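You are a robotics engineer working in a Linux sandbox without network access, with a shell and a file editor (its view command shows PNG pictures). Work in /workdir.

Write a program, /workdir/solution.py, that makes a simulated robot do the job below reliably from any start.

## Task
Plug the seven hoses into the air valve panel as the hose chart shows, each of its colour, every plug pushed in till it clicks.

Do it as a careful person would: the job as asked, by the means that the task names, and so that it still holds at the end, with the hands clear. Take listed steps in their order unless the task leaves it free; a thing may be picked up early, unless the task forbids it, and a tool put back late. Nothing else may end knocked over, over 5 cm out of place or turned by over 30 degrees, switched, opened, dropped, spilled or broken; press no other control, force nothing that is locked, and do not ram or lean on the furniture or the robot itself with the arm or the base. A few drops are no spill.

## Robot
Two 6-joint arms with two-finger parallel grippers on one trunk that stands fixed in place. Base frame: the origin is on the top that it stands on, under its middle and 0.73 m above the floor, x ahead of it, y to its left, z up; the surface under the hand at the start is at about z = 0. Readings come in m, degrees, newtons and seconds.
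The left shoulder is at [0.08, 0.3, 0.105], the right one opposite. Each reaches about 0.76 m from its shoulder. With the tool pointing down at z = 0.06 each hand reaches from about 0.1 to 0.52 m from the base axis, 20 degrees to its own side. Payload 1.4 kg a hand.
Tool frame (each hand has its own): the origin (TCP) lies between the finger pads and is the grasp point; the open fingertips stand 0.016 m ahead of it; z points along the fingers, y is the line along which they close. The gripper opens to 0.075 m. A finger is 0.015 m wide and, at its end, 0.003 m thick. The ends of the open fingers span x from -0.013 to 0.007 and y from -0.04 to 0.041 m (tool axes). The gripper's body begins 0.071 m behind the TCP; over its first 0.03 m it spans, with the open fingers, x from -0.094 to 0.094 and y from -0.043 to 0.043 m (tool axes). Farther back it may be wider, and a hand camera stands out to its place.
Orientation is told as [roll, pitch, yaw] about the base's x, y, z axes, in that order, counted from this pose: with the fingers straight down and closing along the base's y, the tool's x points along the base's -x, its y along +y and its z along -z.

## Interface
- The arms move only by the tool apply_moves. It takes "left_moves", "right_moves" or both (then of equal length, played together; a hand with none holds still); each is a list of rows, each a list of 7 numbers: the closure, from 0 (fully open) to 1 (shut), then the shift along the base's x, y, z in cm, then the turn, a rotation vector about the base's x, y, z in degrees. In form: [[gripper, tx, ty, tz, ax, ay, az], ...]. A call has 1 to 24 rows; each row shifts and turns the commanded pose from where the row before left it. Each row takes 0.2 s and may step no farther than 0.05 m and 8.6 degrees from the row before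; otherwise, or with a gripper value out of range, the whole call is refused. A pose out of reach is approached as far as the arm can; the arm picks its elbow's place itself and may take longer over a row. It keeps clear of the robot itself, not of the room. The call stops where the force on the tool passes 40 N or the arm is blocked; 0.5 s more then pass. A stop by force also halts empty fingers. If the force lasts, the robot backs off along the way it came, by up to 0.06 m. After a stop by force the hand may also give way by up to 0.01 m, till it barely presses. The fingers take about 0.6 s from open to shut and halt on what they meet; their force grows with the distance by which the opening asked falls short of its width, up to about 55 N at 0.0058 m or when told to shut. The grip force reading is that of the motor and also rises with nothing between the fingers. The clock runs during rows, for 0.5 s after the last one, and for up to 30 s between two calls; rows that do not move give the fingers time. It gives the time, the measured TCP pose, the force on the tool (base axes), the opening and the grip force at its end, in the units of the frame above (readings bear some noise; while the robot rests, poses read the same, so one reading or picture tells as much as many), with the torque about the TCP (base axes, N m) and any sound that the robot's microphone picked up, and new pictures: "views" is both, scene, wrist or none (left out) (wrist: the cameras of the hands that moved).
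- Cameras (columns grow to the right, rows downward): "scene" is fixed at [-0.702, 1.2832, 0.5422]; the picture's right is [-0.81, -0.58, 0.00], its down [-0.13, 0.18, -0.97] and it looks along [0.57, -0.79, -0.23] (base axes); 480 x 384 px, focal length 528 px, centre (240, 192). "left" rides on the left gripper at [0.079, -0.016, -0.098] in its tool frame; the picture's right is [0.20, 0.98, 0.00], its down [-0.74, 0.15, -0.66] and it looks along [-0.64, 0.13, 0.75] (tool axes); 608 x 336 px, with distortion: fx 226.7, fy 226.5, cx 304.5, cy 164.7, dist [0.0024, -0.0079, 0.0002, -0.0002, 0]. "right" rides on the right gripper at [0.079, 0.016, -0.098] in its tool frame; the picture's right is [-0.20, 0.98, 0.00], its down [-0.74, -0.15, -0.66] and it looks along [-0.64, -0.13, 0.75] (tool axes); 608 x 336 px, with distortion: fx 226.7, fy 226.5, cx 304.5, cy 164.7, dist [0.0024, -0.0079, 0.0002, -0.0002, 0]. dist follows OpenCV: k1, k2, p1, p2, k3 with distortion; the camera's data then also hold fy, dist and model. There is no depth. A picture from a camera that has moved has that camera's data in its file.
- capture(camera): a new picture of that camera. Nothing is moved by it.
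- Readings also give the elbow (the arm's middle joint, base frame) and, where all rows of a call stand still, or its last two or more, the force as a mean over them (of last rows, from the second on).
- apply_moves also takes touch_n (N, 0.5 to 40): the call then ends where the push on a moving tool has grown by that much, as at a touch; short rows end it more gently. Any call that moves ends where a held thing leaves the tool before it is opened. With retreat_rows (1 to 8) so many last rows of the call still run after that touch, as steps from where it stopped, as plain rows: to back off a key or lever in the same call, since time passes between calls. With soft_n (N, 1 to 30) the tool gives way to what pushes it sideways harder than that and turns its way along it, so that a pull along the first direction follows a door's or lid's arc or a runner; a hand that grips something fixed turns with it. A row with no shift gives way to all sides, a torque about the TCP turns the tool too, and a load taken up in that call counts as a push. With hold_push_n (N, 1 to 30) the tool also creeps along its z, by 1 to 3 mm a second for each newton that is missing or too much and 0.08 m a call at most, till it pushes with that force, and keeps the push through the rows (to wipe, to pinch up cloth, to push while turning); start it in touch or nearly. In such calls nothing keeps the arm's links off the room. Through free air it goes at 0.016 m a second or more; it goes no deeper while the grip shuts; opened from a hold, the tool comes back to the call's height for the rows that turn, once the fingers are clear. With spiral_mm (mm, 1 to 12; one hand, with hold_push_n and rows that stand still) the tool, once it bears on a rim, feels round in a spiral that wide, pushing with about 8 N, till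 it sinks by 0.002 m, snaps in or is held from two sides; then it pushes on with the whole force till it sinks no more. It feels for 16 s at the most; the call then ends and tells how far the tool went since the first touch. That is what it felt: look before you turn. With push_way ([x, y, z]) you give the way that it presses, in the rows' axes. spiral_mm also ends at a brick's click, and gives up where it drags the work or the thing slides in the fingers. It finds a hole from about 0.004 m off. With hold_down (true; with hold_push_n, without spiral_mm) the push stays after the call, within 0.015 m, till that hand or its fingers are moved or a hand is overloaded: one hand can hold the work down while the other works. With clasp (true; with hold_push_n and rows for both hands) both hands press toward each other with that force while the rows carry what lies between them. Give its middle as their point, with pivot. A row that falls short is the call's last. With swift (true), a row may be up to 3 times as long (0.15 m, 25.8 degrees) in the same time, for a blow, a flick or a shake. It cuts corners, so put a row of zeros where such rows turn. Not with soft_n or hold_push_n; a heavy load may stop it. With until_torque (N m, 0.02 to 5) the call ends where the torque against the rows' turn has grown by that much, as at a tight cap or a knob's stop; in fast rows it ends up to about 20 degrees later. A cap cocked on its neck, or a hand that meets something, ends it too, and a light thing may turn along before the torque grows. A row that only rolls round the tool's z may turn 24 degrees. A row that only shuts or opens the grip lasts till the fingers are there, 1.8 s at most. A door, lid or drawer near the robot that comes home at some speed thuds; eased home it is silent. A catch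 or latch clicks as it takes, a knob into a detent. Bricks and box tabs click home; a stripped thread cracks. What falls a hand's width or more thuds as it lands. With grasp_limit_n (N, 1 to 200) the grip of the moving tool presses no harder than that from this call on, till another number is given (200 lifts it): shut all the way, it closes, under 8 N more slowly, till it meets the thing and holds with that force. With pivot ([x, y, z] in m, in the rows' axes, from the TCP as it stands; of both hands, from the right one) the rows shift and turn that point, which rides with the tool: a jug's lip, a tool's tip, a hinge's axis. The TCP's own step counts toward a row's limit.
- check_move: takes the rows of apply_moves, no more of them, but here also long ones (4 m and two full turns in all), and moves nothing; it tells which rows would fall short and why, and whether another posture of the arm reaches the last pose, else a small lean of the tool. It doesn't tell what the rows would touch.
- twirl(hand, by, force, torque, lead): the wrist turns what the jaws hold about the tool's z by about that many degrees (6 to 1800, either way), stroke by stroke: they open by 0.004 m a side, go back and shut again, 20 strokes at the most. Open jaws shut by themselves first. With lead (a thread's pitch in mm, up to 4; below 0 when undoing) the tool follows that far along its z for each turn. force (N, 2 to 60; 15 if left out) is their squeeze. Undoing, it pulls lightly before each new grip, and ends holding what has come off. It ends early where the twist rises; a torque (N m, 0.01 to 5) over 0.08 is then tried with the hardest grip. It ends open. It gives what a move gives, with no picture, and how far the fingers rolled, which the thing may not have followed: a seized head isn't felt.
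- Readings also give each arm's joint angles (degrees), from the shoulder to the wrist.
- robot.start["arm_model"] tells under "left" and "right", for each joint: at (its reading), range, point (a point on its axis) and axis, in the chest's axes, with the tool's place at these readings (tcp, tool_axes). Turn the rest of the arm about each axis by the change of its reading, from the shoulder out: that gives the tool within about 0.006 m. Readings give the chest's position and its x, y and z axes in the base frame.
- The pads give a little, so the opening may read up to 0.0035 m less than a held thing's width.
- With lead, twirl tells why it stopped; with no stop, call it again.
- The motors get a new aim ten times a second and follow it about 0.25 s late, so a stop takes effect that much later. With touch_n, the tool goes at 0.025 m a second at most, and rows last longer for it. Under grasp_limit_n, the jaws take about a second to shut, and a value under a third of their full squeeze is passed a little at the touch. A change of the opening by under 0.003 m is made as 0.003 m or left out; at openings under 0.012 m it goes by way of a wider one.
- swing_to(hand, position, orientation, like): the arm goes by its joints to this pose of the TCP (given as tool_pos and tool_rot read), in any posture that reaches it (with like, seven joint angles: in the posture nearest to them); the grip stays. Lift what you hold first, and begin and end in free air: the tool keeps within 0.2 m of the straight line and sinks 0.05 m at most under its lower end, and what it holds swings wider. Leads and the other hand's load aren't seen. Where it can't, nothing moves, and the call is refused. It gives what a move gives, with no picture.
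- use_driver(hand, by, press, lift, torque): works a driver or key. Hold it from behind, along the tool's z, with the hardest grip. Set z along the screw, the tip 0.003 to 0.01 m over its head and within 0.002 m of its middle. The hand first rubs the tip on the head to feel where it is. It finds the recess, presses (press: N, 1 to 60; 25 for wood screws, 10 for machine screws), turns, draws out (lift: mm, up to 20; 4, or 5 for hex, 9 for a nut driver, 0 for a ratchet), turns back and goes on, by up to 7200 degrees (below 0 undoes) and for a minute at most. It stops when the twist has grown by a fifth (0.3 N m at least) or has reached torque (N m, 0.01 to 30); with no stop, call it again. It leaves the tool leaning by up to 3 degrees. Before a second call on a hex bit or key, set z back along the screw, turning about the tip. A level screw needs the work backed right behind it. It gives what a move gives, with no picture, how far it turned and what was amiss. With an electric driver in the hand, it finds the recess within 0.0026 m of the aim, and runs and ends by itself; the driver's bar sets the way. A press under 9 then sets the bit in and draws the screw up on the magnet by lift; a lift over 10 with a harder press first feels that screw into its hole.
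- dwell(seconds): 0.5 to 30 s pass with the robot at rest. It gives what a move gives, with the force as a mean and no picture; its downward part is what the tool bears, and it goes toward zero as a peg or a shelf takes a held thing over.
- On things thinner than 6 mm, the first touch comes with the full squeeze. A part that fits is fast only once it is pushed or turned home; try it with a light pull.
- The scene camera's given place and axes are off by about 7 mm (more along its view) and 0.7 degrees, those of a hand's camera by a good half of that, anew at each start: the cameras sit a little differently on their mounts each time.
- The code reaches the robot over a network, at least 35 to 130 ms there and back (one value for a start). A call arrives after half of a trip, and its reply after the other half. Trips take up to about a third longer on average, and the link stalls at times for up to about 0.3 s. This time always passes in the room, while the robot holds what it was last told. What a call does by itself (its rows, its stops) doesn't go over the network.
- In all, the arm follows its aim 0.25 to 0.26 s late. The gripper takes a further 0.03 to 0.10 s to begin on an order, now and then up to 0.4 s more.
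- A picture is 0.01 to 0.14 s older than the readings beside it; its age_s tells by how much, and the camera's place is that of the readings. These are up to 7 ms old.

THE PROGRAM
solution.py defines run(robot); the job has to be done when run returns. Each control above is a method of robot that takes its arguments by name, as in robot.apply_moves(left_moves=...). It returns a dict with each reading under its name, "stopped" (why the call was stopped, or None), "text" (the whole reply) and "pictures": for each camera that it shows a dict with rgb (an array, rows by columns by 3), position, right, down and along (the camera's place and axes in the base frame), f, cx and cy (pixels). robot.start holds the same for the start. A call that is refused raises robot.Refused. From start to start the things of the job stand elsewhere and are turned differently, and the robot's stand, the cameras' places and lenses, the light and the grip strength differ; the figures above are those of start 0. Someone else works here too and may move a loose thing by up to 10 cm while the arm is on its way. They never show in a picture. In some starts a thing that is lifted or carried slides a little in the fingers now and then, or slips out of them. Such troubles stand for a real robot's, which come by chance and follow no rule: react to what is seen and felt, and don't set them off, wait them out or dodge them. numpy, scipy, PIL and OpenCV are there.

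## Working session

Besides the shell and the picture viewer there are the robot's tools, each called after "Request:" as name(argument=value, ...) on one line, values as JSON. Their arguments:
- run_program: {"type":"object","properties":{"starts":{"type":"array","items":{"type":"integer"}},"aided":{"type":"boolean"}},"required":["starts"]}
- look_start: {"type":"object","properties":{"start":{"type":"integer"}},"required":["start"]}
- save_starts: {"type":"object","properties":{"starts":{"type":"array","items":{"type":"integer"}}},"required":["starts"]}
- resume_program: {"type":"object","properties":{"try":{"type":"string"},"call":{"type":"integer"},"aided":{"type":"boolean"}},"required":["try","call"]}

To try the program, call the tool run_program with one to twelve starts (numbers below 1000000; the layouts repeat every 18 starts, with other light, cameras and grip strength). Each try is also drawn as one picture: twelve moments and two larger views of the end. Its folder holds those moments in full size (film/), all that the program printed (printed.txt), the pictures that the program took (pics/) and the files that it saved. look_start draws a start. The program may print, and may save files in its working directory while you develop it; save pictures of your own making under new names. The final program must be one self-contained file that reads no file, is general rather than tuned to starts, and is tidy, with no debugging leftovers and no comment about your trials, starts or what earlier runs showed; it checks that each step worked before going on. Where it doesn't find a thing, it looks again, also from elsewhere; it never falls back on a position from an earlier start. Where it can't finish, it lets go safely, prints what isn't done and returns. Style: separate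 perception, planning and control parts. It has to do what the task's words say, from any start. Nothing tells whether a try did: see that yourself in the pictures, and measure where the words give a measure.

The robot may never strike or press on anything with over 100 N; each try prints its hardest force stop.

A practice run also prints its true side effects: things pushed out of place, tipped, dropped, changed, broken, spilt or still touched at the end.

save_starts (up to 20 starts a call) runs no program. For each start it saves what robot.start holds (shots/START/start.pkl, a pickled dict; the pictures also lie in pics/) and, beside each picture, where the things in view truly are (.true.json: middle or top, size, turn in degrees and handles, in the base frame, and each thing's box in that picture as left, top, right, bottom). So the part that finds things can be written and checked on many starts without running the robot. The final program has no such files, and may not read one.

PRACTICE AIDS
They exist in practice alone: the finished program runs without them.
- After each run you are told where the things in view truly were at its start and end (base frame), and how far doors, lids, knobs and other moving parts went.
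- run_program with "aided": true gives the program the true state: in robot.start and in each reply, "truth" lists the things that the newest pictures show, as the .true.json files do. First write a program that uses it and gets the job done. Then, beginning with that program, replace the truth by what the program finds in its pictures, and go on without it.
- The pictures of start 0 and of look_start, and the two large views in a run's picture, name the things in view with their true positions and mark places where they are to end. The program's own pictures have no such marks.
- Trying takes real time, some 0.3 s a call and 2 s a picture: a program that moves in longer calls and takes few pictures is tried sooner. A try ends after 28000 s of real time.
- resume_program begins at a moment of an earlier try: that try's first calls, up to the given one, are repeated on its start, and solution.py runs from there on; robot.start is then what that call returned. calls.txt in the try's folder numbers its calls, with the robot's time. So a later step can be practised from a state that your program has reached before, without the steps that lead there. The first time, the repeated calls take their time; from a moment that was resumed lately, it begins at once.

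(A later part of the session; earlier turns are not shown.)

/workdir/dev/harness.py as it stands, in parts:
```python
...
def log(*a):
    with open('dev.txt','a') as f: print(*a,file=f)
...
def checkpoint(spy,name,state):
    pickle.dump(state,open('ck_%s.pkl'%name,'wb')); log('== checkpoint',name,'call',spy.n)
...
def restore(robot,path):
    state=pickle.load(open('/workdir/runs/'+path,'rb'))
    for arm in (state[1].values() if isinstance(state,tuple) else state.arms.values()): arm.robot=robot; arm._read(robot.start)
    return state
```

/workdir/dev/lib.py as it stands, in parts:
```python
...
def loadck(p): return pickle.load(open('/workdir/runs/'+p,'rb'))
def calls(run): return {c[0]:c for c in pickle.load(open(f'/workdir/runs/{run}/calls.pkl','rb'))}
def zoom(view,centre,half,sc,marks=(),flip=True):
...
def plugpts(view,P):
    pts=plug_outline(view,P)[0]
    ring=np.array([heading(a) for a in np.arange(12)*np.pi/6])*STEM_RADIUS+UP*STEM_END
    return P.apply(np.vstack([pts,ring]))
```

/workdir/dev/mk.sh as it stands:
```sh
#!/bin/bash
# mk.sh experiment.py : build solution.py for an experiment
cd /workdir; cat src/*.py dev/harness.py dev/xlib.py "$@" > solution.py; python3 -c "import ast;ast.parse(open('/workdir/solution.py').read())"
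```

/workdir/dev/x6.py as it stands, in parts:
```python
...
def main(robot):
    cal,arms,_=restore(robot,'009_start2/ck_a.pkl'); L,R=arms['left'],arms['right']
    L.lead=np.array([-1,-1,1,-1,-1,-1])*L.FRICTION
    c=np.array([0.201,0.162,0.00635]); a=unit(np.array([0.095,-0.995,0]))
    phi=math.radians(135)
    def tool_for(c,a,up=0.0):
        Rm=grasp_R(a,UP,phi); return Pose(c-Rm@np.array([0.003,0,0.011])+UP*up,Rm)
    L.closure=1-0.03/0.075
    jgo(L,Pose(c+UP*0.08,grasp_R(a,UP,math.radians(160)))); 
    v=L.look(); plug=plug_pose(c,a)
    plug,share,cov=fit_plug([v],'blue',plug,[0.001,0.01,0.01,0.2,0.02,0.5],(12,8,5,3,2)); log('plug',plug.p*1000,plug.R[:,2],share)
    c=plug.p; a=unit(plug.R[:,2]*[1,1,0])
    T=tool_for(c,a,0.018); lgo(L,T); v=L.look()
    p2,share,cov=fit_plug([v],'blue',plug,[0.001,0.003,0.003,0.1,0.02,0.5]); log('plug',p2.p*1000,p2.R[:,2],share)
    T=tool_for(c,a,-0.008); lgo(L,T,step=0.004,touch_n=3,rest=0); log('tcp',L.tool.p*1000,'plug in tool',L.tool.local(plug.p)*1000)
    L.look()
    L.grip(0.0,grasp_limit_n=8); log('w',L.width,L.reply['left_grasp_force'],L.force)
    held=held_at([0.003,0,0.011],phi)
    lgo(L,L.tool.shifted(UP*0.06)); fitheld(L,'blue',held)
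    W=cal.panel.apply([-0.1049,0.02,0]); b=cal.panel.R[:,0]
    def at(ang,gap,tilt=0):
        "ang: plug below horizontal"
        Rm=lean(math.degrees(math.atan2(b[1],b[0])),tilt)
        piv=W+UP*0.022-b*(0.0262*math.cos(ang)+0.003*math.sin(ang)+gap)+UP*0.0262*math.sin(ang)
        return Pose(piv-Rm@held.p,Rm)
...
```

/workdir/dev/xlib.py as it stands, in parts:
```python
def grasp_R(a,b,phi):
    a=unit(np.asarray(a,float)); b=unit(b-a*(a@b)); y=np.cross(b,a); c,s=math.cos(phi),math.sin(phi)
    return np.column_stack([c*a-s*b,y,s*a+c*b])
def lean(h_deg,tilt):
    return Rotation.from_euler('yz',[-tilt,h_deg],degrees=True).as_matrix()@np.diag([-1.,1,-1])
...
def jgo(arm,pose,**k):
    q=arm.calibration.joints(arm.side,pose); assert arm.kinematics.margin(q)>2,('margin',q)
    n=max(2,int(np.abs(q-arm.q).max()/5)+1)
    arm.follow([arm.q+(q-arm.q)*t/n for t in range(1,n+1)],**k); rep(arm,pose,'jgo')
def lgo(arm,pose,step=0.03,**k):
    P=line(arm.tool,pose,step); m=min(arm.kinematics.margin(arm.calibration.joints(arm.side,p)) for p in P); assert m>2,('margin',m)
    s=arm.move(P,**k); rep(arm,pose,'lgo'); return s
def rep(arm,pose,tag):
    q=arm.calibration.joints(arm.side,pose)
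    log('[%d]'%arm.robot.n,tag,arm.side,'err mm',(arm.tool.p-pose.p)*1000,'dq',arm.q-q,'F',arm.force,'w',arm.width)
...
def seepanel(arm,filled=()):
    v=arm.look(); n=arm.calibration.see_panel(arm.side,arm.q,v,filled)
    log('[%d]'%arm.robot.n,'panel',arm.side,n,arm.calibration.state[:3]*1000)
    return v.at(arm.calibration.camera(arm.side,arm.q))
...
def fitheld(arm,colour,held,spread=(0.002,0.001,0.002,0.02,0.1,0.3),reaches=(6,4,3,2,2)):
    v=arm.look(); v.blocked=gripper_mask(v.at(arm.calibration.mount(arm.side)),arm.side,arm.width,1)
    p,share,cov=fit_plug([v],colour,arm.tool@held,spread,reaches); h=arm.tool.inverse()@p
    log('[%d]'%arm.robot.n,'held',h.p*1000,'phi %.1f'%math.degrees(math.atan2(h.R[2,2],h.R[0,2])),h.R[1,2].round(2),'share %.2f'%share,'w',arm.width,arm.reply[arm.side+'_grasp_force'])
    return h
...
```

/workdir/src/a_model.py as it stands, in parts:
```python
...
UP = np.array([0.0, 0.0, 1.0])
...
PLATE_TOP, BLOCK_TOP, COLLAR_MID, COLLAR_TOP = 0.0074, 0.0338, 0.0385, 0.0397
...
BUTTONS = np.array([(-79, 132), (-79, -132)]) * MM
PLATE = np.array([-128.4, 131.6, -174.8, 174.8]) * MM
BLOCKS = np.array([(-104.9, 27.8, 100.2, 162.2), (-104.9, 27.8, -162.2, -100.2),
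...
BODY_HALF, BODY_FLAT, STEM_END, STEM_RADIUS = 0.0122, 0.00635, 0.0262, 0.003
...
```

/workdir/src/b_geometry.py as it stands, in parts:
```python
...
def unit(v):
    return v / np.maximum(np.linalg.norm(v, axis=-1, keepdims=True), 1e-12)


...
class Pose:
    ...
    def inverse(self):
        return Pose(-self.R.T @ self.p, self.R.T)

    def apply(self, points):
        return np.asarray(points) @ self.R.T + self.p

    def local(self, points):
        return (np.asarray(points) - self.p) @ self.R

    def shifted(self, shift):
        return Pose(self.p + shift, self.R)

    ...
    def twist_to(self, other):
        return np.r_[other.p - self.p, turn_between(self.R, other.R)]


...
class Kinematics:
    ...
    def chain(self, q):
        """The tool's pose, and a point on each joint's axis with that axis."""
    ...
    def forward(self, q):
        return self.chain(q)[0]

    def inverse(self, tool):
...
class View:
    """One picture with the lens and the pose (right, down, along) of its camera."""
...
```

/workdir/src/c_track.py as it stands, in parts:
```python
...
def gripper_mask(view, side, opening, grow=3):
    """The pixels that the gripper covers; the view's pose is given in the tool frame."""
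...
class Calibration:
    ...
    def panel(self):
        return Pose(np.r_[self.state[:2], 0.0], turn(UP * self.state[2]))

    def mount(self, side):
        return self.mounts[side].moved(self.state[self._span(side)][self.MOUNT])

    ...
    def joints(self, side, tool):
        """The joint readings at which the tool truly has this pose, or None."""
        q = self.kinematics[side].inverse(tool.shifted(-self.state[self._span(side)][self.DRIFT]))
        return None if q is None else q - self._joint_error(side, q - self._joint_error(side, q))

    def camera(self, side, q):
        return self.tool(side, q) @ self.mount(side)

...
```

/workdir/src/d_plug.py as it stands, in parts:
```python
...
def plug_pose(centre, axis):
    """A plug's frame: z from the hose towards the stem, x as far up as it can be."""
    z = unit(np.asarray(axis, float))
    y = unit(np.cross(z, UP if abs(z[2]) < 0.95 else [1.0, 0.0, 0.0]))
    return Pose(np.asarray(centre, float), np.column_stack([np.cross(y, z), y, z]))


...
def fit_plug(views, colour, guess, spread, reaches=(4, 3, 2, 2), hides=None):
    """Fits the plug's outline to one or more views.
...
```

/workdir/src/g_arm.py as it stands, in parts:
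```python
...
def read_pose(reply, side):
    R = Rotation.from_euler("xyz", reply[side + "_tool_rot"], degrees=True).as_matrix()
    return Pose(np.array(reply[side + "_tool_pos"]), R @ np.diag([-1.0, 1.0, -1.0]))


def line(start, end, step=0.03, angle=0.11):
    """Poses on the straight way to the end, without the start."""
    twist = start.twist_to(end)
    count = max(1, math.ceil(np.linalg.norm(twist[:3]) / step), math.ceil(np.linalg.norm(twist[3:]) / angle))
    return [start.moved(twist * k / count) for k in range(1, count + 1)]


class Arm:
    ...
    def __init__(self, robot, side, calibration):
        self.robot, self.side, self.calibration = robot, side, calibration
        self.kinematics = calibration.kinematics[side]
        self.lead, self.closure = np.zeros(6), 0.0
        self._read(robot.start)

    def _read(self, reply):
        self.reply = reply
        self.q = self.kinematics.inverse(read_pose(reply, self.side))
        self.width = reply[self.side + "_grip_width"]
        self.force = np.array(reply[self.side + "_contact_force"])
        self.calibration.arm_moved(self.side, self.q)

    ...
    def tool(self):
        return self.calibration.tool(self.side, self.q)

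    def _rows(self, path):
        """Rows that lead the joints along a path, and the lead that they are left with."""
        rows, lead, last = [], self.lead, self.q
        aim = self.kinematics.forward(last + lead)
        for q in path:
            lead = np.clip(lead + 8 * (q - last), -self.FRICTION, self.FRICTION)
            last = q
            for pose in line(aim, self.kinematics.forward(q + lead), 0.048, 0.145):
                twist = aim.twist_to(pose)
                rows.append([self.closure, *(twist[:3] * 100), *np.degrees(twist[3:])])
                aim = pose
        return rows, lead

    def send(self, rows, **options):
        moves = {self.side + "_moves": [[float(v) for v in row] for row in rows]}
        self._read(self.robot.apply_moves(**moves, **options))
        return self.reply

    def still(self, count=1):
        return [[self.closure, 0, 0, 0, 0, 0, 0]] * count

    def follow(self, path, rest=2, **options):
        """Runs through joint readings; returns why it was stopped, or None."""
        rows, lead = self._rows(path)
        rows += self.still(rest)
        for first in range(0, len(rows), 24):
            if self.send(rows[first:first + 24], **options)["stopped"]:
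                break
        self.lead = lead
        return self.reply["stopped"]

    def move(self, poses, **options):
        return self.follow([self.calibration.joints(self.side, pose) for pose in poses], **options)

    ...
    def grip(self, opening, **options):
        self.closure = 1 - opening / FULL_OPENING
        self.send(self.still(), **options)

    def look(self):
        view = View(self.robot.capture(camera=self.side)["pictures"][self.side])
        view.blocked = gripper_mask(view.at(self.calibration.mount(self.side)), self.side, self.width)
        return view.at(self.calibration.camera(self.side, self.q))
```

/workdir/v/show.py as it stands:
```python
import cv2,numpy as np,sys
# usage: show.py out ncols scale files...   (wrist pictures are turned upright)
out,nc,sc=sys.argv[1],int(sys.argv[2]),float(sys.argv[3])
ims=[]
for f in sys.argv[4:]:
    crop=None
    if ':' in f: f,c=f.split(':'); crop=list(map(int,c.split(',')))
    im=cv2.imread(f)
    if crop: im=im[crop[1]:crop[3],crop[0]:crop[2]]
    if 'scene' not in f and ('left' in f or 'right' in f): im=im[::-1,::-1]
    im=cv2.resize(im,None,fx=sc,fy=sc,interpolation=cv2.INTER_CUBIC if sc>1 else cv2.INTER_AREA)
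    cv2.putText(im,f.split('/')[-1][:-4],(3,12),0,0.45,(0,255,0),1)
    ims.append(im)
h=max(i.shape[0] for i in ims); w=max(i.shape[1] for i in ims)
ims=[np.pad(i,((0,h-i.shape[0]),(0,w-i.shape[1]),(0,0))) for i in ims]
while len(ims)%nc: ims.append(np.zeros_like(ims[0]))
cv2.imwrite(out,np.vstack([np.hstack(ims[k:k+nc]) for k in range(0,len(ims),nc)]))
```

View /workdir/v/t.png

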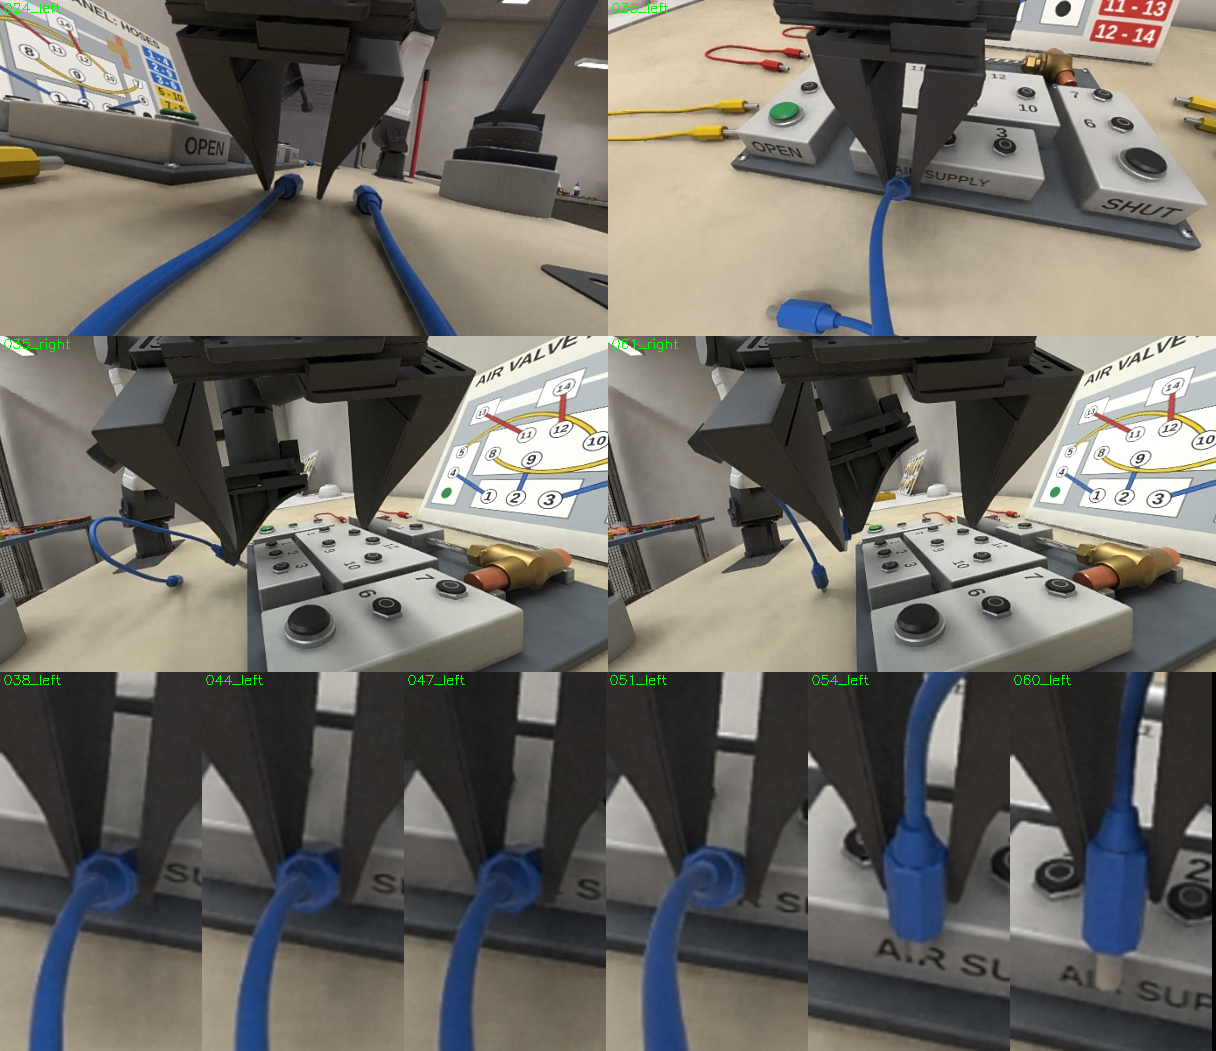

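```bash
cd /workdir; cat >> dev/lib.py <<'E'
def held_at(p,phi):
    a=np.array([math.cos(phi),0,math.sin(phi)]); y=np.array([0,1.,0]); return Pose(np.array(p,float),np.column_stack([np.cross(y,a),y,a]))
E
cat > /tmp/t.py <<'E'
exec(open('/workdir/dev/lib.py').read())
cal,arms,held=loadck('012_start2/ck_b.pkl'); C=calls('012_start2')
ims=[]
for n in (42,45,48,51):
    v=View(C[n][3]['pictures']['left']).at(cal.mount('left')); v.blocked=gripper_mask(v,'left',0.0125,0)
    best=[]
    for phi in range(40,140,15):
        p,share,cov=fit_plug([v],'blue',held_at([0.003,0,0.011],math.radians(phi)),(0.003,0.001,0.003,0.02,0.2,0.3),(6,4,3,2,2))
        best.append((share,p,cov))
    share,p,cov=max(best,key=lambda b:b[0])
    print(n,p.p*1000,math.degrees(math.atan2(p.R[2,2],p.R[0,2])),p.R[1,2],share,np.sqrt(np.diag(cov))*[1000,1000,1000,57,57,57],[round(b[0],2) for b in best])
    ims.append(zoom(v,p.p,(25,45),6,[(plugpts(v,p),(255,0,255))]))
cv2.imwrite('v/t.png',np.hstack(ims))
E
python3 /tmp/t.py
```

```text
42 [7.01 1.09 7.15] 127.17473636377589 0.02277014198169637 0.9487179487179487 [0.14 0.18 1.65 0.71 0.42 2.55] [0.0, 0.0, 0.0, 0.0, 0.82, 0.76, 0.95]
45 [ 9.66  0.25 11.52] 98.50603746894745 0.05784287596378971 0.9117647058823529 [0.38 0.22 1.37 0.97 2.63 1.81] [0.84, 0.84, 0.81, 0.84, 0.84, 0.91, 0.69]
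48 [10.31  0.88  9.67] 63.983533301600836 0.0016318391322160987 0.9210526315789473 [1.27 0.27 0.94 0.49 3.88 1.83] [0.9, 0.87, 0.92, 0.67, 0.66, 0.0, 0.74]
51 [10.91  0.67  8.36] 63.982487008981586 0.0006426590815214323 0.8974358974358975 [1.21 0.25 0.87 0.47 3.83 1.86] [0.8, 0.87, 0.9, 0.65, 0.58, 0.0, 0.74]
```

View /workdir/v/t.png

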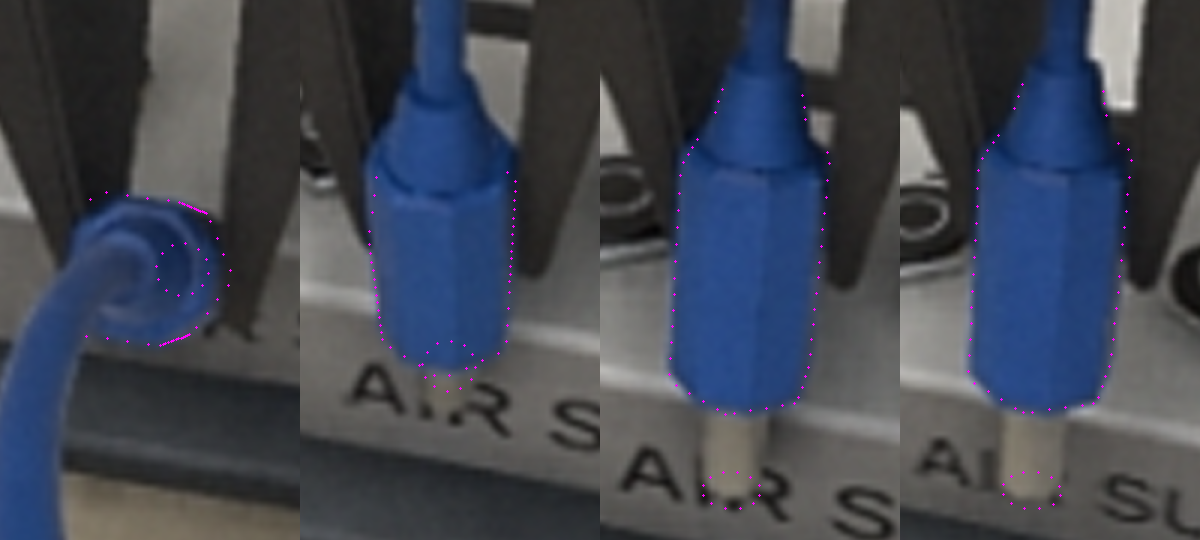

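```bash
cd /workdir; cat > /tmp/t.py <<'E'
exec(open('/workdir/dev/lib.py').read())
cal,arms,held=loadck('012_start2/ck_b.pkl'); C=calls('012_start2')
k=cal.kinematics['left']
for n,(_,name,a,r) in C.items():
    if 'left_tool_pos' in r: q=k.inverse(read_pose(r,'left')); F=r.get('left_mean force'); M=r['left_moment']
    if name=='capture' and 'left' in r['pictures']:
        T=cal.tool('left',q)
        P=[t for t in r['truth'] if t['name']=='blue hose plug']
        t=min(P,key=lambda t:np.linalg.norm(np.array(t['centre'])-T.p))
        print(n,t['centre'],t['tilt'],'in tool',T.local(np.array(t['centre'])+[0.007,0.001,0])*1000,'lean',round(math.degrees(math.acos(-T.R[2,2])),1),F,M)
E
python3 /tmp/t.py
```

```text
15 [0.195, 0.161, 0.006] 90 in tool [26.56  2.15 73.99] lean 19.7 [-1.2, 1.5, -1.62] [-0.01, -0.07, 0.01]
17 [0.195, 0.161, 0.006] 90 in tool [15.83 -3.09 25.59] lean 44.9 [0.68, -0.53, 1.05] [0.03, 0.07, 0.05]
19 [0.195, 0.161, 0.006] 90 in tool [ 3.94  1.32 12.3 ] lean 45.1 None [0.05, -0.12, 0.08]
22 [0.194, 0.16, 0.072] 91 in tool [ 3.64 -1.54 12.66] lean 45.6 [-0.19, -0.71, -0.83] [0.02, -0.05, 0.01]
26 [0.233, 0.041, 0.038] 46 in tool [ 2.93  1.39 12.31] lean 0.2 [-0.17, -0.54, 0.92] [0.04, 0.03, 0.04]
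30 [0.241, 0.04, 0.041] 45 in tool [ 2.49  1.19 12.54] lean 0.3 [-2.54, 2.16, -0.86] [0.02, -0.03, 0.02]
33 [0.242, 0.04, 0.038] 47 in tool [ 2.21  2.73 12.7 ] lean 1.5 [1.5, -1.24, 0.36] [0.01, 0.06, -0.04]
36 [0.241, 0.042, 0.043] 48 in tool [ 3.57  2.54 12.28] lean 2.8 [1.3, -2.49, 0.23] [0.01, 0.09, 0.0]
39 [0.241, 0.043, 0.045] 49 in tool [ 4.66  2.14 11.73] lean 4.7 [-0.15, -2.6, -0.14] [-0.01, 0.11, -0.05]
42 [0.243, 0.043, 0.047] 44 in tool [ 5.23  2.16 11.9 ] lean 6.6 [-1.63, -2.44, 0.24] [0.03, 0.19, -0.04]
45 [0.255, 0.042, 0.048] 5 in tool [11.54  2.29 11.4 ] lean 10.5 [-2.99, -2.18, 1.7] [0.04, 0.17, -0.01]
48 [0.261, 0.041, 0.049] 13 in tool [14.02  2.44 10.21] lean 12.6 [-3.3, 2.45, -0.97] [-0.06, 0.08, 0.03]
51 [0.246, 0.035, 0.067] 13 in tool [12.68  3.05 10.51] lean 12.8 [0.11, 0.54, -2.11] [-0.04, 0.0, -0.04]
```

```bash
cd /workdir; python3 - <<'E'
s=open('src/g_arm.py').read()
a=s.index("    def _rows(self, path):"); b=s.index("    def send(")
s=s[:a]+'''    def _rows(self, path, loads):
        """Rows that lead the joints along a path, with the aim and the lead that they end on."""
        rows, lead, last = [], self.lead, self.goal
        aim = self.kinematics.forward(last + lead + self.load)
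        for q, load in zip(path, loads):
            lead = np.clip(lead + 8 * (q - last), -self.FRICTION, self.FRICTION)
            last = q
            for pose in line(aim, self.kinematics.forward(q + lead + load), 0.048, 0.145):
                twist = aim.twist_to(pose)
                rows.append([self.closure, *(twist[:3] * 100), *np.degrees(twist[3:])])
                aim = pose
        return rows, lead

    def load_for(self, q, point, force):
        """How far the joints' aims must lie ahead for the tool to press with a force at a point."""
        _, at, axes = self.kinematics.chain(q)
        return np.cross(axes, point - at) @ force / self.STIFFNESS

'''+s[b:]
a=s.index("    def follow("); b=s.index("    def move(")
s=s[:a]+'''    def follow(self, path, loads=None, rest=2, touching=False, **options):
        """Runs through joint readings; returns why it was stopped, or None.

        In free air it starts from where the arm is; in touch, from where it was last aimed.
        """
        if not touching:
            self.goal = self.q
        loads = [np.zeros(6)] * len(path) if loads is None else loads
        rows, self.lead = self._rows(path, loads)
        rows += self.still(rest)
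        self.goal, self.load = path[-1], loads[-1]
        for first in range(0, len(rows), 24):
            stopped = self.send(rows[first:first + 24], **options)["stopped"]
            if stopped:
                self.goal, self.load = self.q, np.zeros(6)
                if "now the measured one" in stopped:
                    self.lead = np.zeros(6)
                return stopped
        return None

'''+s[b:]
s=s.replace('''        self.lead, self.closure = np.zeros(6), 0.0
        self._read(robot.start)
''','''        self.lead, self.load, self.closure = np.zeros(6), np.zeros(6), 0.0
        self._read(robot.start)
        self.goal = self.q
''')
open('src/g_arm.py','w').write(s)
s=open('dev/harness.py').read()
s=s.replace("arm.robot=robot; arm._read(robot.start)","arm.robot=robot; arm._read(robot.start); arm.load=getattr(arm,'load',np.zeros(6)); arm.goal=getattr(arm,'goal',arm.q)")
open('dev/harness.py','w').write(s)
E
cat >> dev/xlib.py <<'E'
def tplug(arm,colour,off=(0.007,0.001,0)):
    r=arm.robot.calls[-1][3]; T=arm.tool
    P=[t for t in r['truth'] if t['name']==colour+' hose plug']
    if not P: return
    t=min(P,key=lambda t:np.linalg.norm(np.array(t['centre'])-T.p))
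    log('      truth',t['centre'],'tilt',t['tilt'],'in tool',T.local(np.array(t['centre'])+off)*1000,'lean',round(math.degrees(math.acos(-T.R[2,2])),1),'F',arm.reply.get(arm.side+'_mean force'),'w',arm.width,arm.reply[arm.side+'_grasp_force'])
E
cat > dev/x7.py <<'E'
N0=13
def main(robot):
    cal,arms,_=restore(robot,'009_start2/ck_a.pkl'); L,R=arms['left'],arms['right']
    L.lead=np.array([-1,-1,1,-1,-1,-1])*L.FRICTION
    c=np.array([0.201,0.162,0.00635]); a=unit(np.array([0.095,-0.995,0]))
    phi=math.radians(155); E=np.array([0.001,0,0.0105])
    def tool_for(c,a,up=0.0):
        Rm=grasp_R(a,UP,phi); return Pose(c-a*BODY_HALF-Rm@E+UP*up,Rm)
    L.closure=1-0.03/0.075
    jgo(L,tool_for(c,a,0.06)); 
    v=L.look(); plug=plug_pose(c,a)
    plug,share,cov=fit_plug([v],'blue',plug,[0.001,0.01,0.01,0.2,0.02,0.5],(12,8,5,3,2)); log('plug',plug.p*1000,plug.R[:,2],share)
    c=plug.p; a=unit(plug.R[:,2]*[1,1,0])
    T=tool_for(c,a,0.018); lgo(L,T); v=L.look()
    p2,share,cov=fit_plug([v],'blue',plug,[0.001,0.003,0.003,0.1,0.02,0.5]); log('plug',p2.p*1000,p2.R[:,2],share)
    T=tool_for(c,a,-0.008); lgo(L,T,step=0.004,touch_n=3,rest=0); log('tcp',L.tool.p*1000,'E in tool',L.tool.local(c-a*BODY_HALF)*1000)
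    L.grip(0.0,grasp_limit_n=5); log('w',L.width,L.reply['left_grasp_force'],L.force)
    held=held_at(E+BODY_HALF*np.array([math.cos(phi),0,math.sin(phi)]),phi)
    lgo(L,L.tool.shifted(UP*0.06)); fitheld(L,'blue',held); tplug(L,'blue')
    W=cal.panel.apply([PLATE[0],0.02,0]); b=cal.panel.R[:,0]
    def at(ang,gap,tilt=0,up=0):
        Rm=lean(math.degrees(math.atan2(b[1],b[0])),tilt); a=b*math.cos(ang)-UP*math.sin(ang)
        tip=W-b*0.003*math.sin(ang)+UP*(0.003*math.cos(ang)+up)
        return Pose(tip-a*(0.0384+gap)-Rm@E,Rm),a,tip
    A=math.radians(25)
    jgo(L,at(A,0.012,0,0.03)[0]); seepanel(L); lgo(L,at(A,0.008)[0]); L.look(); tplug(L,'blue')
    checkpoint(robot,'a',(cal,arms,held))
    first=True
    for seg in ([(25,0.004,0),(25,0,1.5),(25,0,3)],[(a,0,3) for a in (30,35,40,45)],[(a,0,3) for a in (50,55,60,65)],[(a,0,3) for a in (70,75,80,85,90)],[(90,-0.002,5),(90,-0.004,7)],[(90,-0.006,9)],[(90,-0.008,11)]):
        Q,Ld=[],[]
        for ang,gap,f in seg:
            T,a,tip=at(math.radians(ang),gap,(ang-25)/6.5); q=cal.joints('left',T); Q.append(q); Ld.append(L.load_for(q,tip,a*f))
        L.follow(Q,Ld,touching=not first); first=False; rep(L,T,'arc %d'%ang); L.look(); tplug(L,'blue')
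    L.follow([L.q,cal.joints('left',L.tool.shifted(UP*0.02-b*0.005))],touching=True); L.look(); tplug(L,'blue')
    checkpoint(robot,'b',(cal,arms,held))
E
dev/mk.sh dev/x7.py
```

```text
(no output)
```

Request:
resume_program(try="009_start2", call=13, aided=true)

```text
start 2: the program ran to its end; ended at 50 s after 28 calls; force stops 0; side effects: ap plug4 is still touched; picture: runs/013_start2/film.png
truly, at the start (base frame, m): blue air hose middle [0.168, 0.238, 0.003]; blue hose plug middle [0.15, 0.158, 0.006], turned 160.0 degrees; blue hose plug middle [0.195, 0.161, 0.006], turned 164.0 degrees; blue air hose middle [0.213, -0.31, 0.003]; blue hose plug middle [0.209, -0.228, 0.006], turned 150.0 degrees; blue hose plug middle [0.253, -0.239, 0.006], turned 138.0 degrees; blue air hose middle [0.33, -0.332, 0.003]; blue hose plug middle [0.309, -0.253, 0.006], turned 162.0 degrees; blue hose plug middle [0.354, -0.254, 0.006], turned 150.0 degrees; yellow air hose middle [0.277, 0.346, 0.003]; yellow hose plug middle [0.281, 0.24, 0.006], turned 162.0 degrees; yellow hose plug middle [0.324, 0.251, 0.006], turned 170.0 degrees; yellow air hose middle [0.393, -0.353, 0.003]; yellow hose plug middle [0.399, -0.247, 0.006], turned 136.0 degrees; yellow hose plug middle [0.442, -0.259, 0.006], turned 138.0 degrees; red air hose middle [0.456, 0.354, 0.003]
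truly, at the end (base frame, m): blue air hose middle [0.155, 0.031, 0.028]; blue hose plug middle [0.226, 0.051, 0.007], turned -56.0 degrees; blue hose plug middle [0.233, 0.048, 0.035], turned -17.0 degrees; blue air hose middle [0.213, -0.31, 0.003]; blue hose plug middle [0.209, -0.228, 0.006], turned 150.0 degrees; blue hose plug middle [0.253, -0.239, 0.006], turned 138.0 degrees; blue air hose middle [0.33, -0.332, 0.003]; blue hose plug middle [0.309, -0.253, 0.006], turned 162.0 degrees; blue hose plug middle [0.354, -0.254, 0.006], turned 150.0 degrees; yellow air hose middle [0.277, 0.346, 0.003]; yellow hose plug middle [0.281, 0.24, 0.006], turned 162.0 degrees; yellow hose plug middle [0.324, 0.251, 0.006], turned 170.0 degrees; yellow air hose middle [0.393, -0.353, 0.003]; yellow hose plug middle [0.399, -0.247, 0.006], turned 136.0 degrees; yellow hose plug middle [0.442, -0.259, 0.006], turned 138.0 degrees; red air hose middle [0.456, 0.354, 0.003]
```

```bash
cd /workdir; cat runs/013*/dev.txt; ls runs/013*/pics/*.png | xargs -n1 basename | tr '\n' ' '
```

```text
[14] jgo left err mm [-0.27 -0.57 -0.28] dq [ 0.29 -0.21  0.2  -0.28  0.16  0.28] F [-1.1 -1.7 -1.7] w 0.0296
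plug [203.71 161.62   6.32] [ 0.06 -1.    0.01] 0.9302325581395349
[16] lgo left err mm [-0.6   1.02 -1.21] dq [-0.09  0.39 -0.01  0.18  0.06 -0.11] F [ 0.3 -1.3  0.6] w 0.0296
plug [203.66 159.62   5.22] [ 0.03 -1.    0.02] 0.813953488372093
   [18] STOP stopped in row 7 (left hand): the force on the tool changed by as much as was asked; the commanded pose now lies on the row's line, as far along as the tool got
   [18] > stopped in row 7 (left hand): the force on the tool changed by as much as was asked; the commanded pose now lies on the row's line, as far along as the tool got
[18] lgo left err mm [-1.11  1.38 10.55] dq [-0.13 -1.21 -1.99  3.65  0.01 -0.2 ] F [-0.3 -0.8  1.7] w 0.0294
tcp [201.68 178.71  18.81] E in tool [ 0.7   1.09 13.42]
w 0.0125 5.1 [ 1.3 -0.8  0.8]
[20] lgo left err mm [ 0.25 -0.44  6.61] dq [-0.28 -0.68 -1.03  1.1  -0.43 -0.23] F [-0.5 -0.9 -2.7] w 0.0125
[21] held [-9.98 -1.37 17.02] phi 155.3 -0.0 share 0.45 w 0.0125 5.1
      truth [0.194, 0.159, 0.073] tilt 92 in tool [-10.65  -1.95  18.96] lean 25.5 F [-0.37, -0.84, -1.59] w 0.0125 5.1
[22] jgo left err mm [ 2.61  1.97 -1.29] dq [-0.43  0.7  -0.51  0.5   0.27 -0.67] F [-1.9  2.8 -1. ] w 0.0125
[23] panel left 151 [372.53  20.    -3.26]
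[24] lgo left err mm [-0.52 -1.67 -0.59] dq [ 0.12 -0.09  0.25 -0.54 -0.23  0.34] F [0.8 0.5 2.8] w 0.0125
      truth [0.206, 0.039, 0.014] tilt 66 in tool [-11.25   1.67  18.23] lean 0.4 F [0.57, 0.04, 1.08] w 0.0125 5.6
== checkpoint a call 25
[26] arc 25 left err mm [12.19 -2.35 -1.45] dq [-0.41 -0.26  0.18 -2.32  2.1  -0.2 ] F [-3.4  1.6 -0.3] w 0.0125
      truth [0.225, 0.037, 0.011] tilt 69 in tool [-9.36  0.43 17.53] lean 3.2 F [-2.83, 2.1, -0.35] w 0.0125 5.8
[28] arc 45 left err mm [ 5.29 -0.66 -5.66] dq [-0.15  0.78  0.22 -1.32  1.1   0.29] F [-1.2  0.6 -1.8] w 0.0125
      truth [0.226, 0.04, 0.016] tilt 70 in tool [-10.63   1.4   18.98] lean 4.2 F [-0.57, 0.57, -1.94] w 0.0125 5.8
[30] arc 65 left err mm [ 7.08  0.3  -6.11] dq [-0.25  1.05  0.02 -1.2   1.53 -0.06] F [-0.3  0.5 -1.3] w 0.0125
      truth [0.237, 0.041, 0.024] tilt 73 in tool [-9.18  1.41 17.87] lean 7.5 F [-0.09, 0.4, -1.84] w 0.0125 5.4
[32] arc 90 left err mm [-6.99  0.76 -6.41] dq [ 0.21  1.05  0.33  0.43 -1.34  0.03] F [-1.4 -0.7 -1.8] w 0.0125
      truth [0.238, 0.041, 0.025] tilt 72 in tool [-8.74  1.18 18.88] lean 7.9 F [-1.53, -0.87, -1.49] w 0.0125 5.4
[34] arc 90 left err mm [ -7.69   7.23 -10.41] dq [ 0.23  0.98  1.36  0.35 -0.24 -0.18] F [-0.7 -2.   4. ] w 0.0125
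      truth [0.237, 0.047, 0.018] tilt 72 in tool [-8.48  0.35 17.92] lean 8.4 F [-1.12, -1.08, 2.68] w 0.0125 5.5
[36] arc 90 left err mm [-7.61  7.02 -9.51] dq [ 0.22  0.92  1.22  0.45 -0.31 -0.4 ] F [-1.7 -0.9  6.2] w 0.0125
      truth [0.237, 0.047, 0.018] tilt 73 in tool [-8.55  0.65 16.83] lean 8.4 F [-1.46, -1.78, 6.02] w 0.0125 5.3
[38] arc 90 left err mm [-7.72  7.01 -8.81] dq [ 0.23  0.87  1.12  0.6  -0.31 -0.39] F [-1.9 -1.3  8.3] w 0.0126
      truth [0.237, 0.047, 0.017] tilt 74 in tool [-8.7   0.68 16.54] lean 8.4 F [-1.68, -1.3, 7.99] w 0.0126 6.3
      truth [0.233, 0.048, 0.035] tilt 73 in tool [-11.17   1.59  17.58] lean 8.0 F [0.4, 0.32, -1.69] w 0.0126 5.3
== checkpoint b call 41
018_left.png 020_left.png 022_left.png 027_left.png 030_left.png 032_left.png 034_left.png 036_left.png 039_left.png 041_left.png 044_left.png 046_left.png 048_left.png 050_left.png 
```

```bash
cd /workdir; P=runs/013_start2/pics; A=""; for i in 032 034 036 039 041 048; do A="$A $P/${i}_left.png:270,60,370,190"; done; python3 v/show.py v/t.png 3 4 $A
```

```text
(no output)
```

View /workdir/v/t.png

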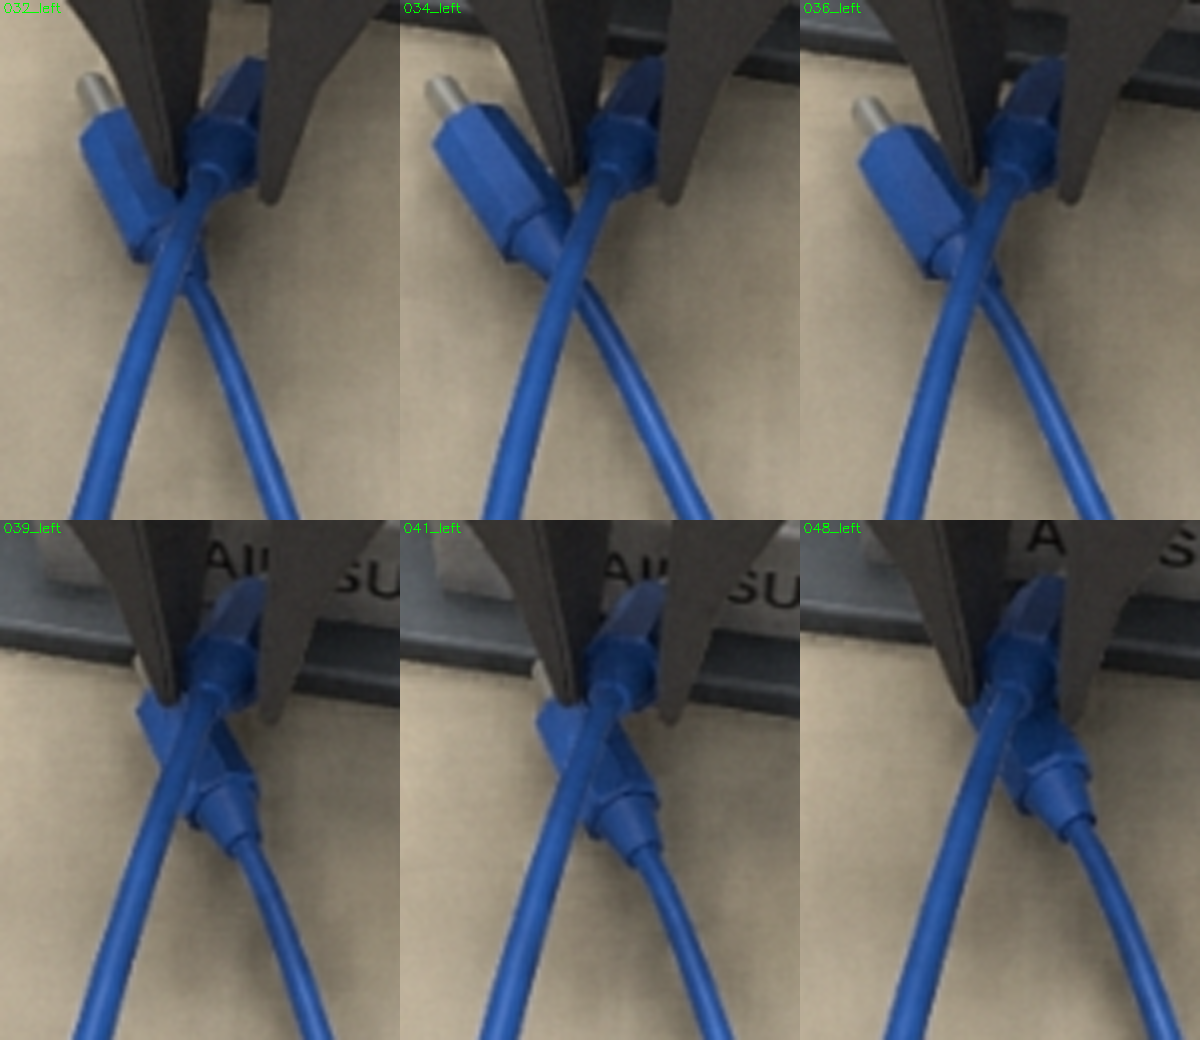

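```bash
cd /workdir; cat > /tmp/t.py <<'E'
exec(open('/workdir/dev/lib.py').read())
cal,arms,held=loadck('013_start2/ck_b.pkl'); C=calls('013_start2')
k=cal.kinematics['left']; ims=[]
for n,(_,name,a,r) in C.items():
    if 'left_tool_pos' in r: q=k.inverse(read_pose(r,'left'))
    if n in (25,27,33):
        v=View(r['pictures']['left']).at(cal.camera('left',q))
        ys=np.arange(-0.06,0.1,0.003)
        M=[(cal.panel.apply([[PLATE[0],y,z] for y in ys]),c) for z,c in ((0,(0,255,0)),(PLATE_TOP,(0,255,255)))]
        M+=[(cal.panel.apply([[-0.1049,y,z] for y in ys]),c) for z,c in ((BLOCK_TOP,(0,0,255)),(PLATE_TOP,(255,0,255)))]
        ims.append(zoom(v,cal.tool('left',q).apply([-0.02,0,0.01]),(66,70),3,M))
        print(n,[(t['centre'],t['tilt']) for t in r['truth'] if t['name']=='blue hose plug'][:2])
cv2.imwrite('v/t.png',np.hstack(ims))
E
python3 /tmp/t.py
```

```text
25 [([0.196, 0.056, 0.007], 90), ([0.206, 0.039, 0.014], 66)]
27 [([0.211, 0.059, 0.007], 90), ([0.225, 0.037, 0.011], 69)]
33 [([0.227, 0.048, 0.007], 90), ([0.238, 0.041, 0.025], 72)]
```

View /workdir/v/t.png

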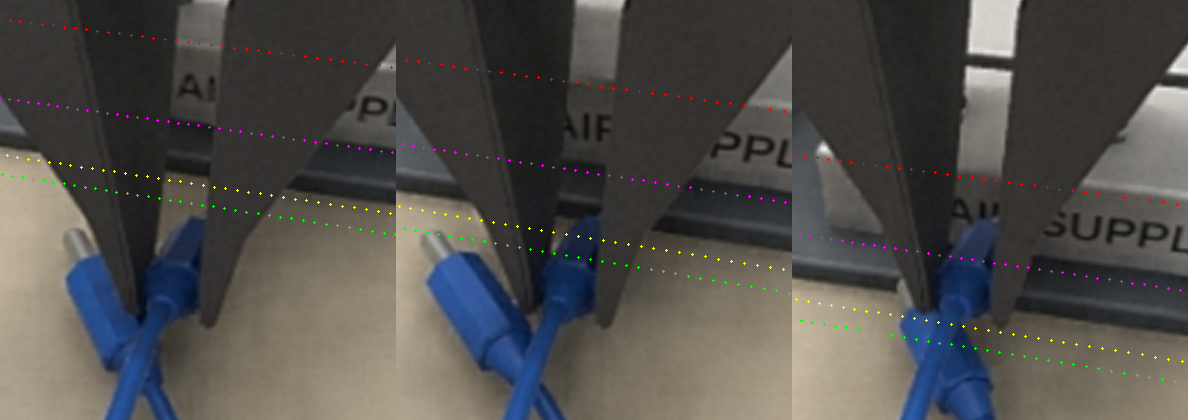

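```bash
cd /workdir; sed -i 's/PLATE = np.array(\[-128.4,/PLATE = np.array([-118.0,/' src/a_model.py; cat > dev/x8.py <<'E'
N0=25
def main(robot):
    cal,arms,held=restore(robot,'013_start2/ck_a.pkl'); L,R=arms['left'],arms['right']
    E=np.array([0.001,0,0.0105])
    W=cal.panel.apply([-0.1049,0.0,0]); b=cal.panel.R[:,0]
    def at(ang,gap,tilt=0,up=0):
        Rm=lean(math.degrees(math.atan2(b[1],b[0])),tilt); a=b*math.cos(ang)-UP*math.sin(ang)
        tip=W-b*(gap+max(0.003*math.sin(ang),0.0068*math.sin(ang)-0.014*math.cos(ang)))+UP*(0.003*math.cos(ang)+up+0.013)
        return Pose(tip-a*0.0384-Rm@E,Rm),a,tip
    A=math.radians(25)
    lgo(L,L.tool.shifted(UP*0.02)); lgo(L,at(A,0.006)[0]); L.look(); tplug(L,'blue')
    first=True
    for seg in ([(25,0.003,0),(25,0,1.5),(25,0,2.5)],[(a,0,2.5) for a in (30,35,40)],[(a,0,2.5) for a in (45,50,55)],[(a,0,2.5) for a in (60,65,70)],[(a,0,2.5) for a in (75,80,85,90)],[(90,0,3.5)]):
        Q,Ld=[],[]
        for ang,gap,f in seg:
            T,a,tip=at(math.radians(ang),gap,(ang-25)/6.5); q=cal.joints('left',T); Q.append(q); Ld.append(L.load_for(q,tip,b*f))
        L.follow(Q,Ld,touching=not first); first=False; rep(L,T,'arc %d'%ang); L.look(); tplug(L,'blue')
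    L.follow([L.q,cal.joints('left',L.tool.shifted(UP*0.02-b*0.01))],touching=True); L.look(); tplug(L,'blue')
    checkpoint(robot,'b',(cal,arms,held))
E
dev/mk.sh dev/x8.py
```

```text
(no output)
```

Request:
resume_program(try="013_start2", call=25, aided=true)

```text
start 2: the program ran to its end; ended at 51 s after 17 calls; force stops 0; side effects: ap plug4 is still touched; ap blue hose0 is still touched; picture: runs/014_start2/film.png
truly, at the start (base frame, m): blue air hose middle [0.168, 0.238, 0.003]; blue hose plug middle [0.15, 0.158, 0.006], turned 160.0 degrees; blue hose plug middle [0.195, 0.161, 0.006], turned 164.0 degrees; blue air hose middle [0.213, -0.31, 0.003]; blue hose plug middle [0.209, -0.228, 0.006], turned 150.0 degrees; blue hose plug middle [0.253, -0.239, 0.006], turned 138.0 degrees; blue air hose middle [0.33, -0.332, 0.003]; blue hose plug middle [0.309, -0.253, 0.006], turned 162.0 degrees; blue hose plug middle [0.354, -0.254, 0.006], turned 150.0 degrees; yellow air hose middle [0.277, 0.346, 0.003]; yellow hose plug middle [0.281, 0.24, 0.006], turned 162.0 degrees; yellow hose plug middle [0.324, 0.251, 0.006], turned 170.0 degrees; yellow air hose middle [0.393, -0.353, 0.003]; yellow hose plug middle [0.399, -0.247, 0.006], turned 136.0 degrees; yellow hose plug middle [0.442, -0.259, 0.006], turned 138.0 degrees; red air hose middle [0.456, 0.354, 0.003]
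truly, at the end (base frame, m): blue air hose middle [0.216, -0.01, 0.099]; blue hose plug middle [0.224, 0.024, 0.019], turned -6.0 degrees; blue hose plug middle [0.245, 0.02, 0.052], turned 0.0 degrees; blue air hose middle [0.213, -0.31, 0.003]; blue hose plug middle [0.209, -0.228, 0.006], turned 150.0 degrees; blue hose plug middle [0.253, -0.239, 0.006], turned 138.0 degrees; blue air hose middle [0.33, -0.332, 0.003]; blue hose plug middle [0.309, -0.253, 0.006], turned 162.0 degrees; blue hose plug middle [0.354, -0.254, 0.006], turned 150.0 degrees; yellow air hose middle [0.277, 0.346, 0.003]; yellow hose plug middle [0.281, 0.24, 0.006], turned 162.0 degrees; yellow hose plug middle [0.324, 0.251, 0.006], turned 170.0 degrees; yellow air hose middle [0.393, -0.353, 0.003]; yellow hose plug middle [0.399, -0.247, 0.006], turned 136.0 degrees; yellow hose plug middle [0.442, -0.259, 0.006], turned 138.0 degrees; red air hose middle [0.456, 0.354, 0.003]
```

```bash
cd /workdir; cat runs/014*/dev.txt; P=runs/014_start2/pics; A=""; for f in $(ls $P/*left.png | tail -6); do A="$A $f:280,80,360,230"; done; python3 v/show.py v/t.png 6 2.5 $A
```

```text
[26] lgo left err mm [-2.46 -0.11  1.32] dq [ 0.41 -0.27  0.03  0.32  0.05  0.26] F [-0.8  0.1 -1.9] w 0.0125
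[27] lgo left err mm [ 1.87 -0.17 -0.1 ] dq [-0.19  0.32 -0.42  0.14  0.05 -0.34] F [-1.8  2.4 -0.9] w 0.0125
      truth [0.231, 0.02, 0.024] tilt 66 in tool [-9.55  0.73 18.35] lean 0.1 F [-1.78, 1.74, -1.11] w 0.0125 5.6
[29] arc 25 left err mm [3.23 1.54 0.7 ] dq [-0.27 -0.21  0.   -0.1   0.67 -0.01] F [-4.5  1.8 -0.5] w 0.0125
      truth [0.238, 0.022, 0.025] tilt 66 in tool [-8.98  0.94 18.26] lean 0.7 F [-4.79, 2.39, -0.64] w 0.0125 5.3
[31] arc 40 left err mm [-0.31  0.62 -4.66] dq [ 0.02  0.63  0.28 -0.32  0.09  0.1 ] F [-2.7  1.3 -2. ] w 0.0126
      truth [0.239, 0.021, 0.027] tilt 63 in tool [-8.77  0.79 19.19] lean 2.1 F [-1.75, 0.37, -1.91] w 0.0126 6.3
[33] arc 55 left err mm [-1.34  0.06 -3.19] dq [-0.04  0.4   0.28 -0.17 -0.37  0.31] F [-2.5  1.  -1.3] w 0.0126
      truth [0.242, 0.021, 0.032] tilt 47 in tool [-5.52  1.45 21.97] lean 4.0 F [-2.92, 0.81, -1.56] w 0.0126 5.6
[35] arc 70 left err mm [ 5.55 -1.09 -2.9 ] dq [-0.32  0.43  0.04 -1.11  0.61 -0.09] F [-2.  -0.1 -1.8] w 0.0126
      truth [0.251, 0.019, 0.033] tilt 15 in tool [ 2.32  0.75 24.67] lean 7.8 F [-2.29, 0.1, -1.07] w 0.0126 5.7
[37] arc 90 left err mm [ 2.33 -1.55 -2.97] dq [-0.24  0.49  0.05 -0.77 -0.19 -0.03] F [ 0.2 -2.8 -0.3] w 0.0125
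      truth [0.254, 0.019, 0.034] tilt 0 in tool [ 5.63  1.31 24.33] lean 10.0 F [-0.16, -2.59, 1.39] w 0.0125 5.5
[39] arc 90 left err mm [ 2.81 -1.58 -2.79] dq [-0.08  0.33  0.2  -1.    0.25 -0.09] F [-1.  -2.4  1.1] w 0.0125
      truth [0.254, 0.019, 0.034] tilt 1 in tool [ 6.35  1.3  24.37] lean 10.5 F [-0.83, -2.52, 1.0] w 0.0125 5.2
      truth [0.245, 0.02, 0.052] tilt 1 in tool [ 4.89  1.88 25.02] lean 10.3 F [0.27, 0.55, -1.45] w 0.0125 5.8
== checkpoint b call 42
```

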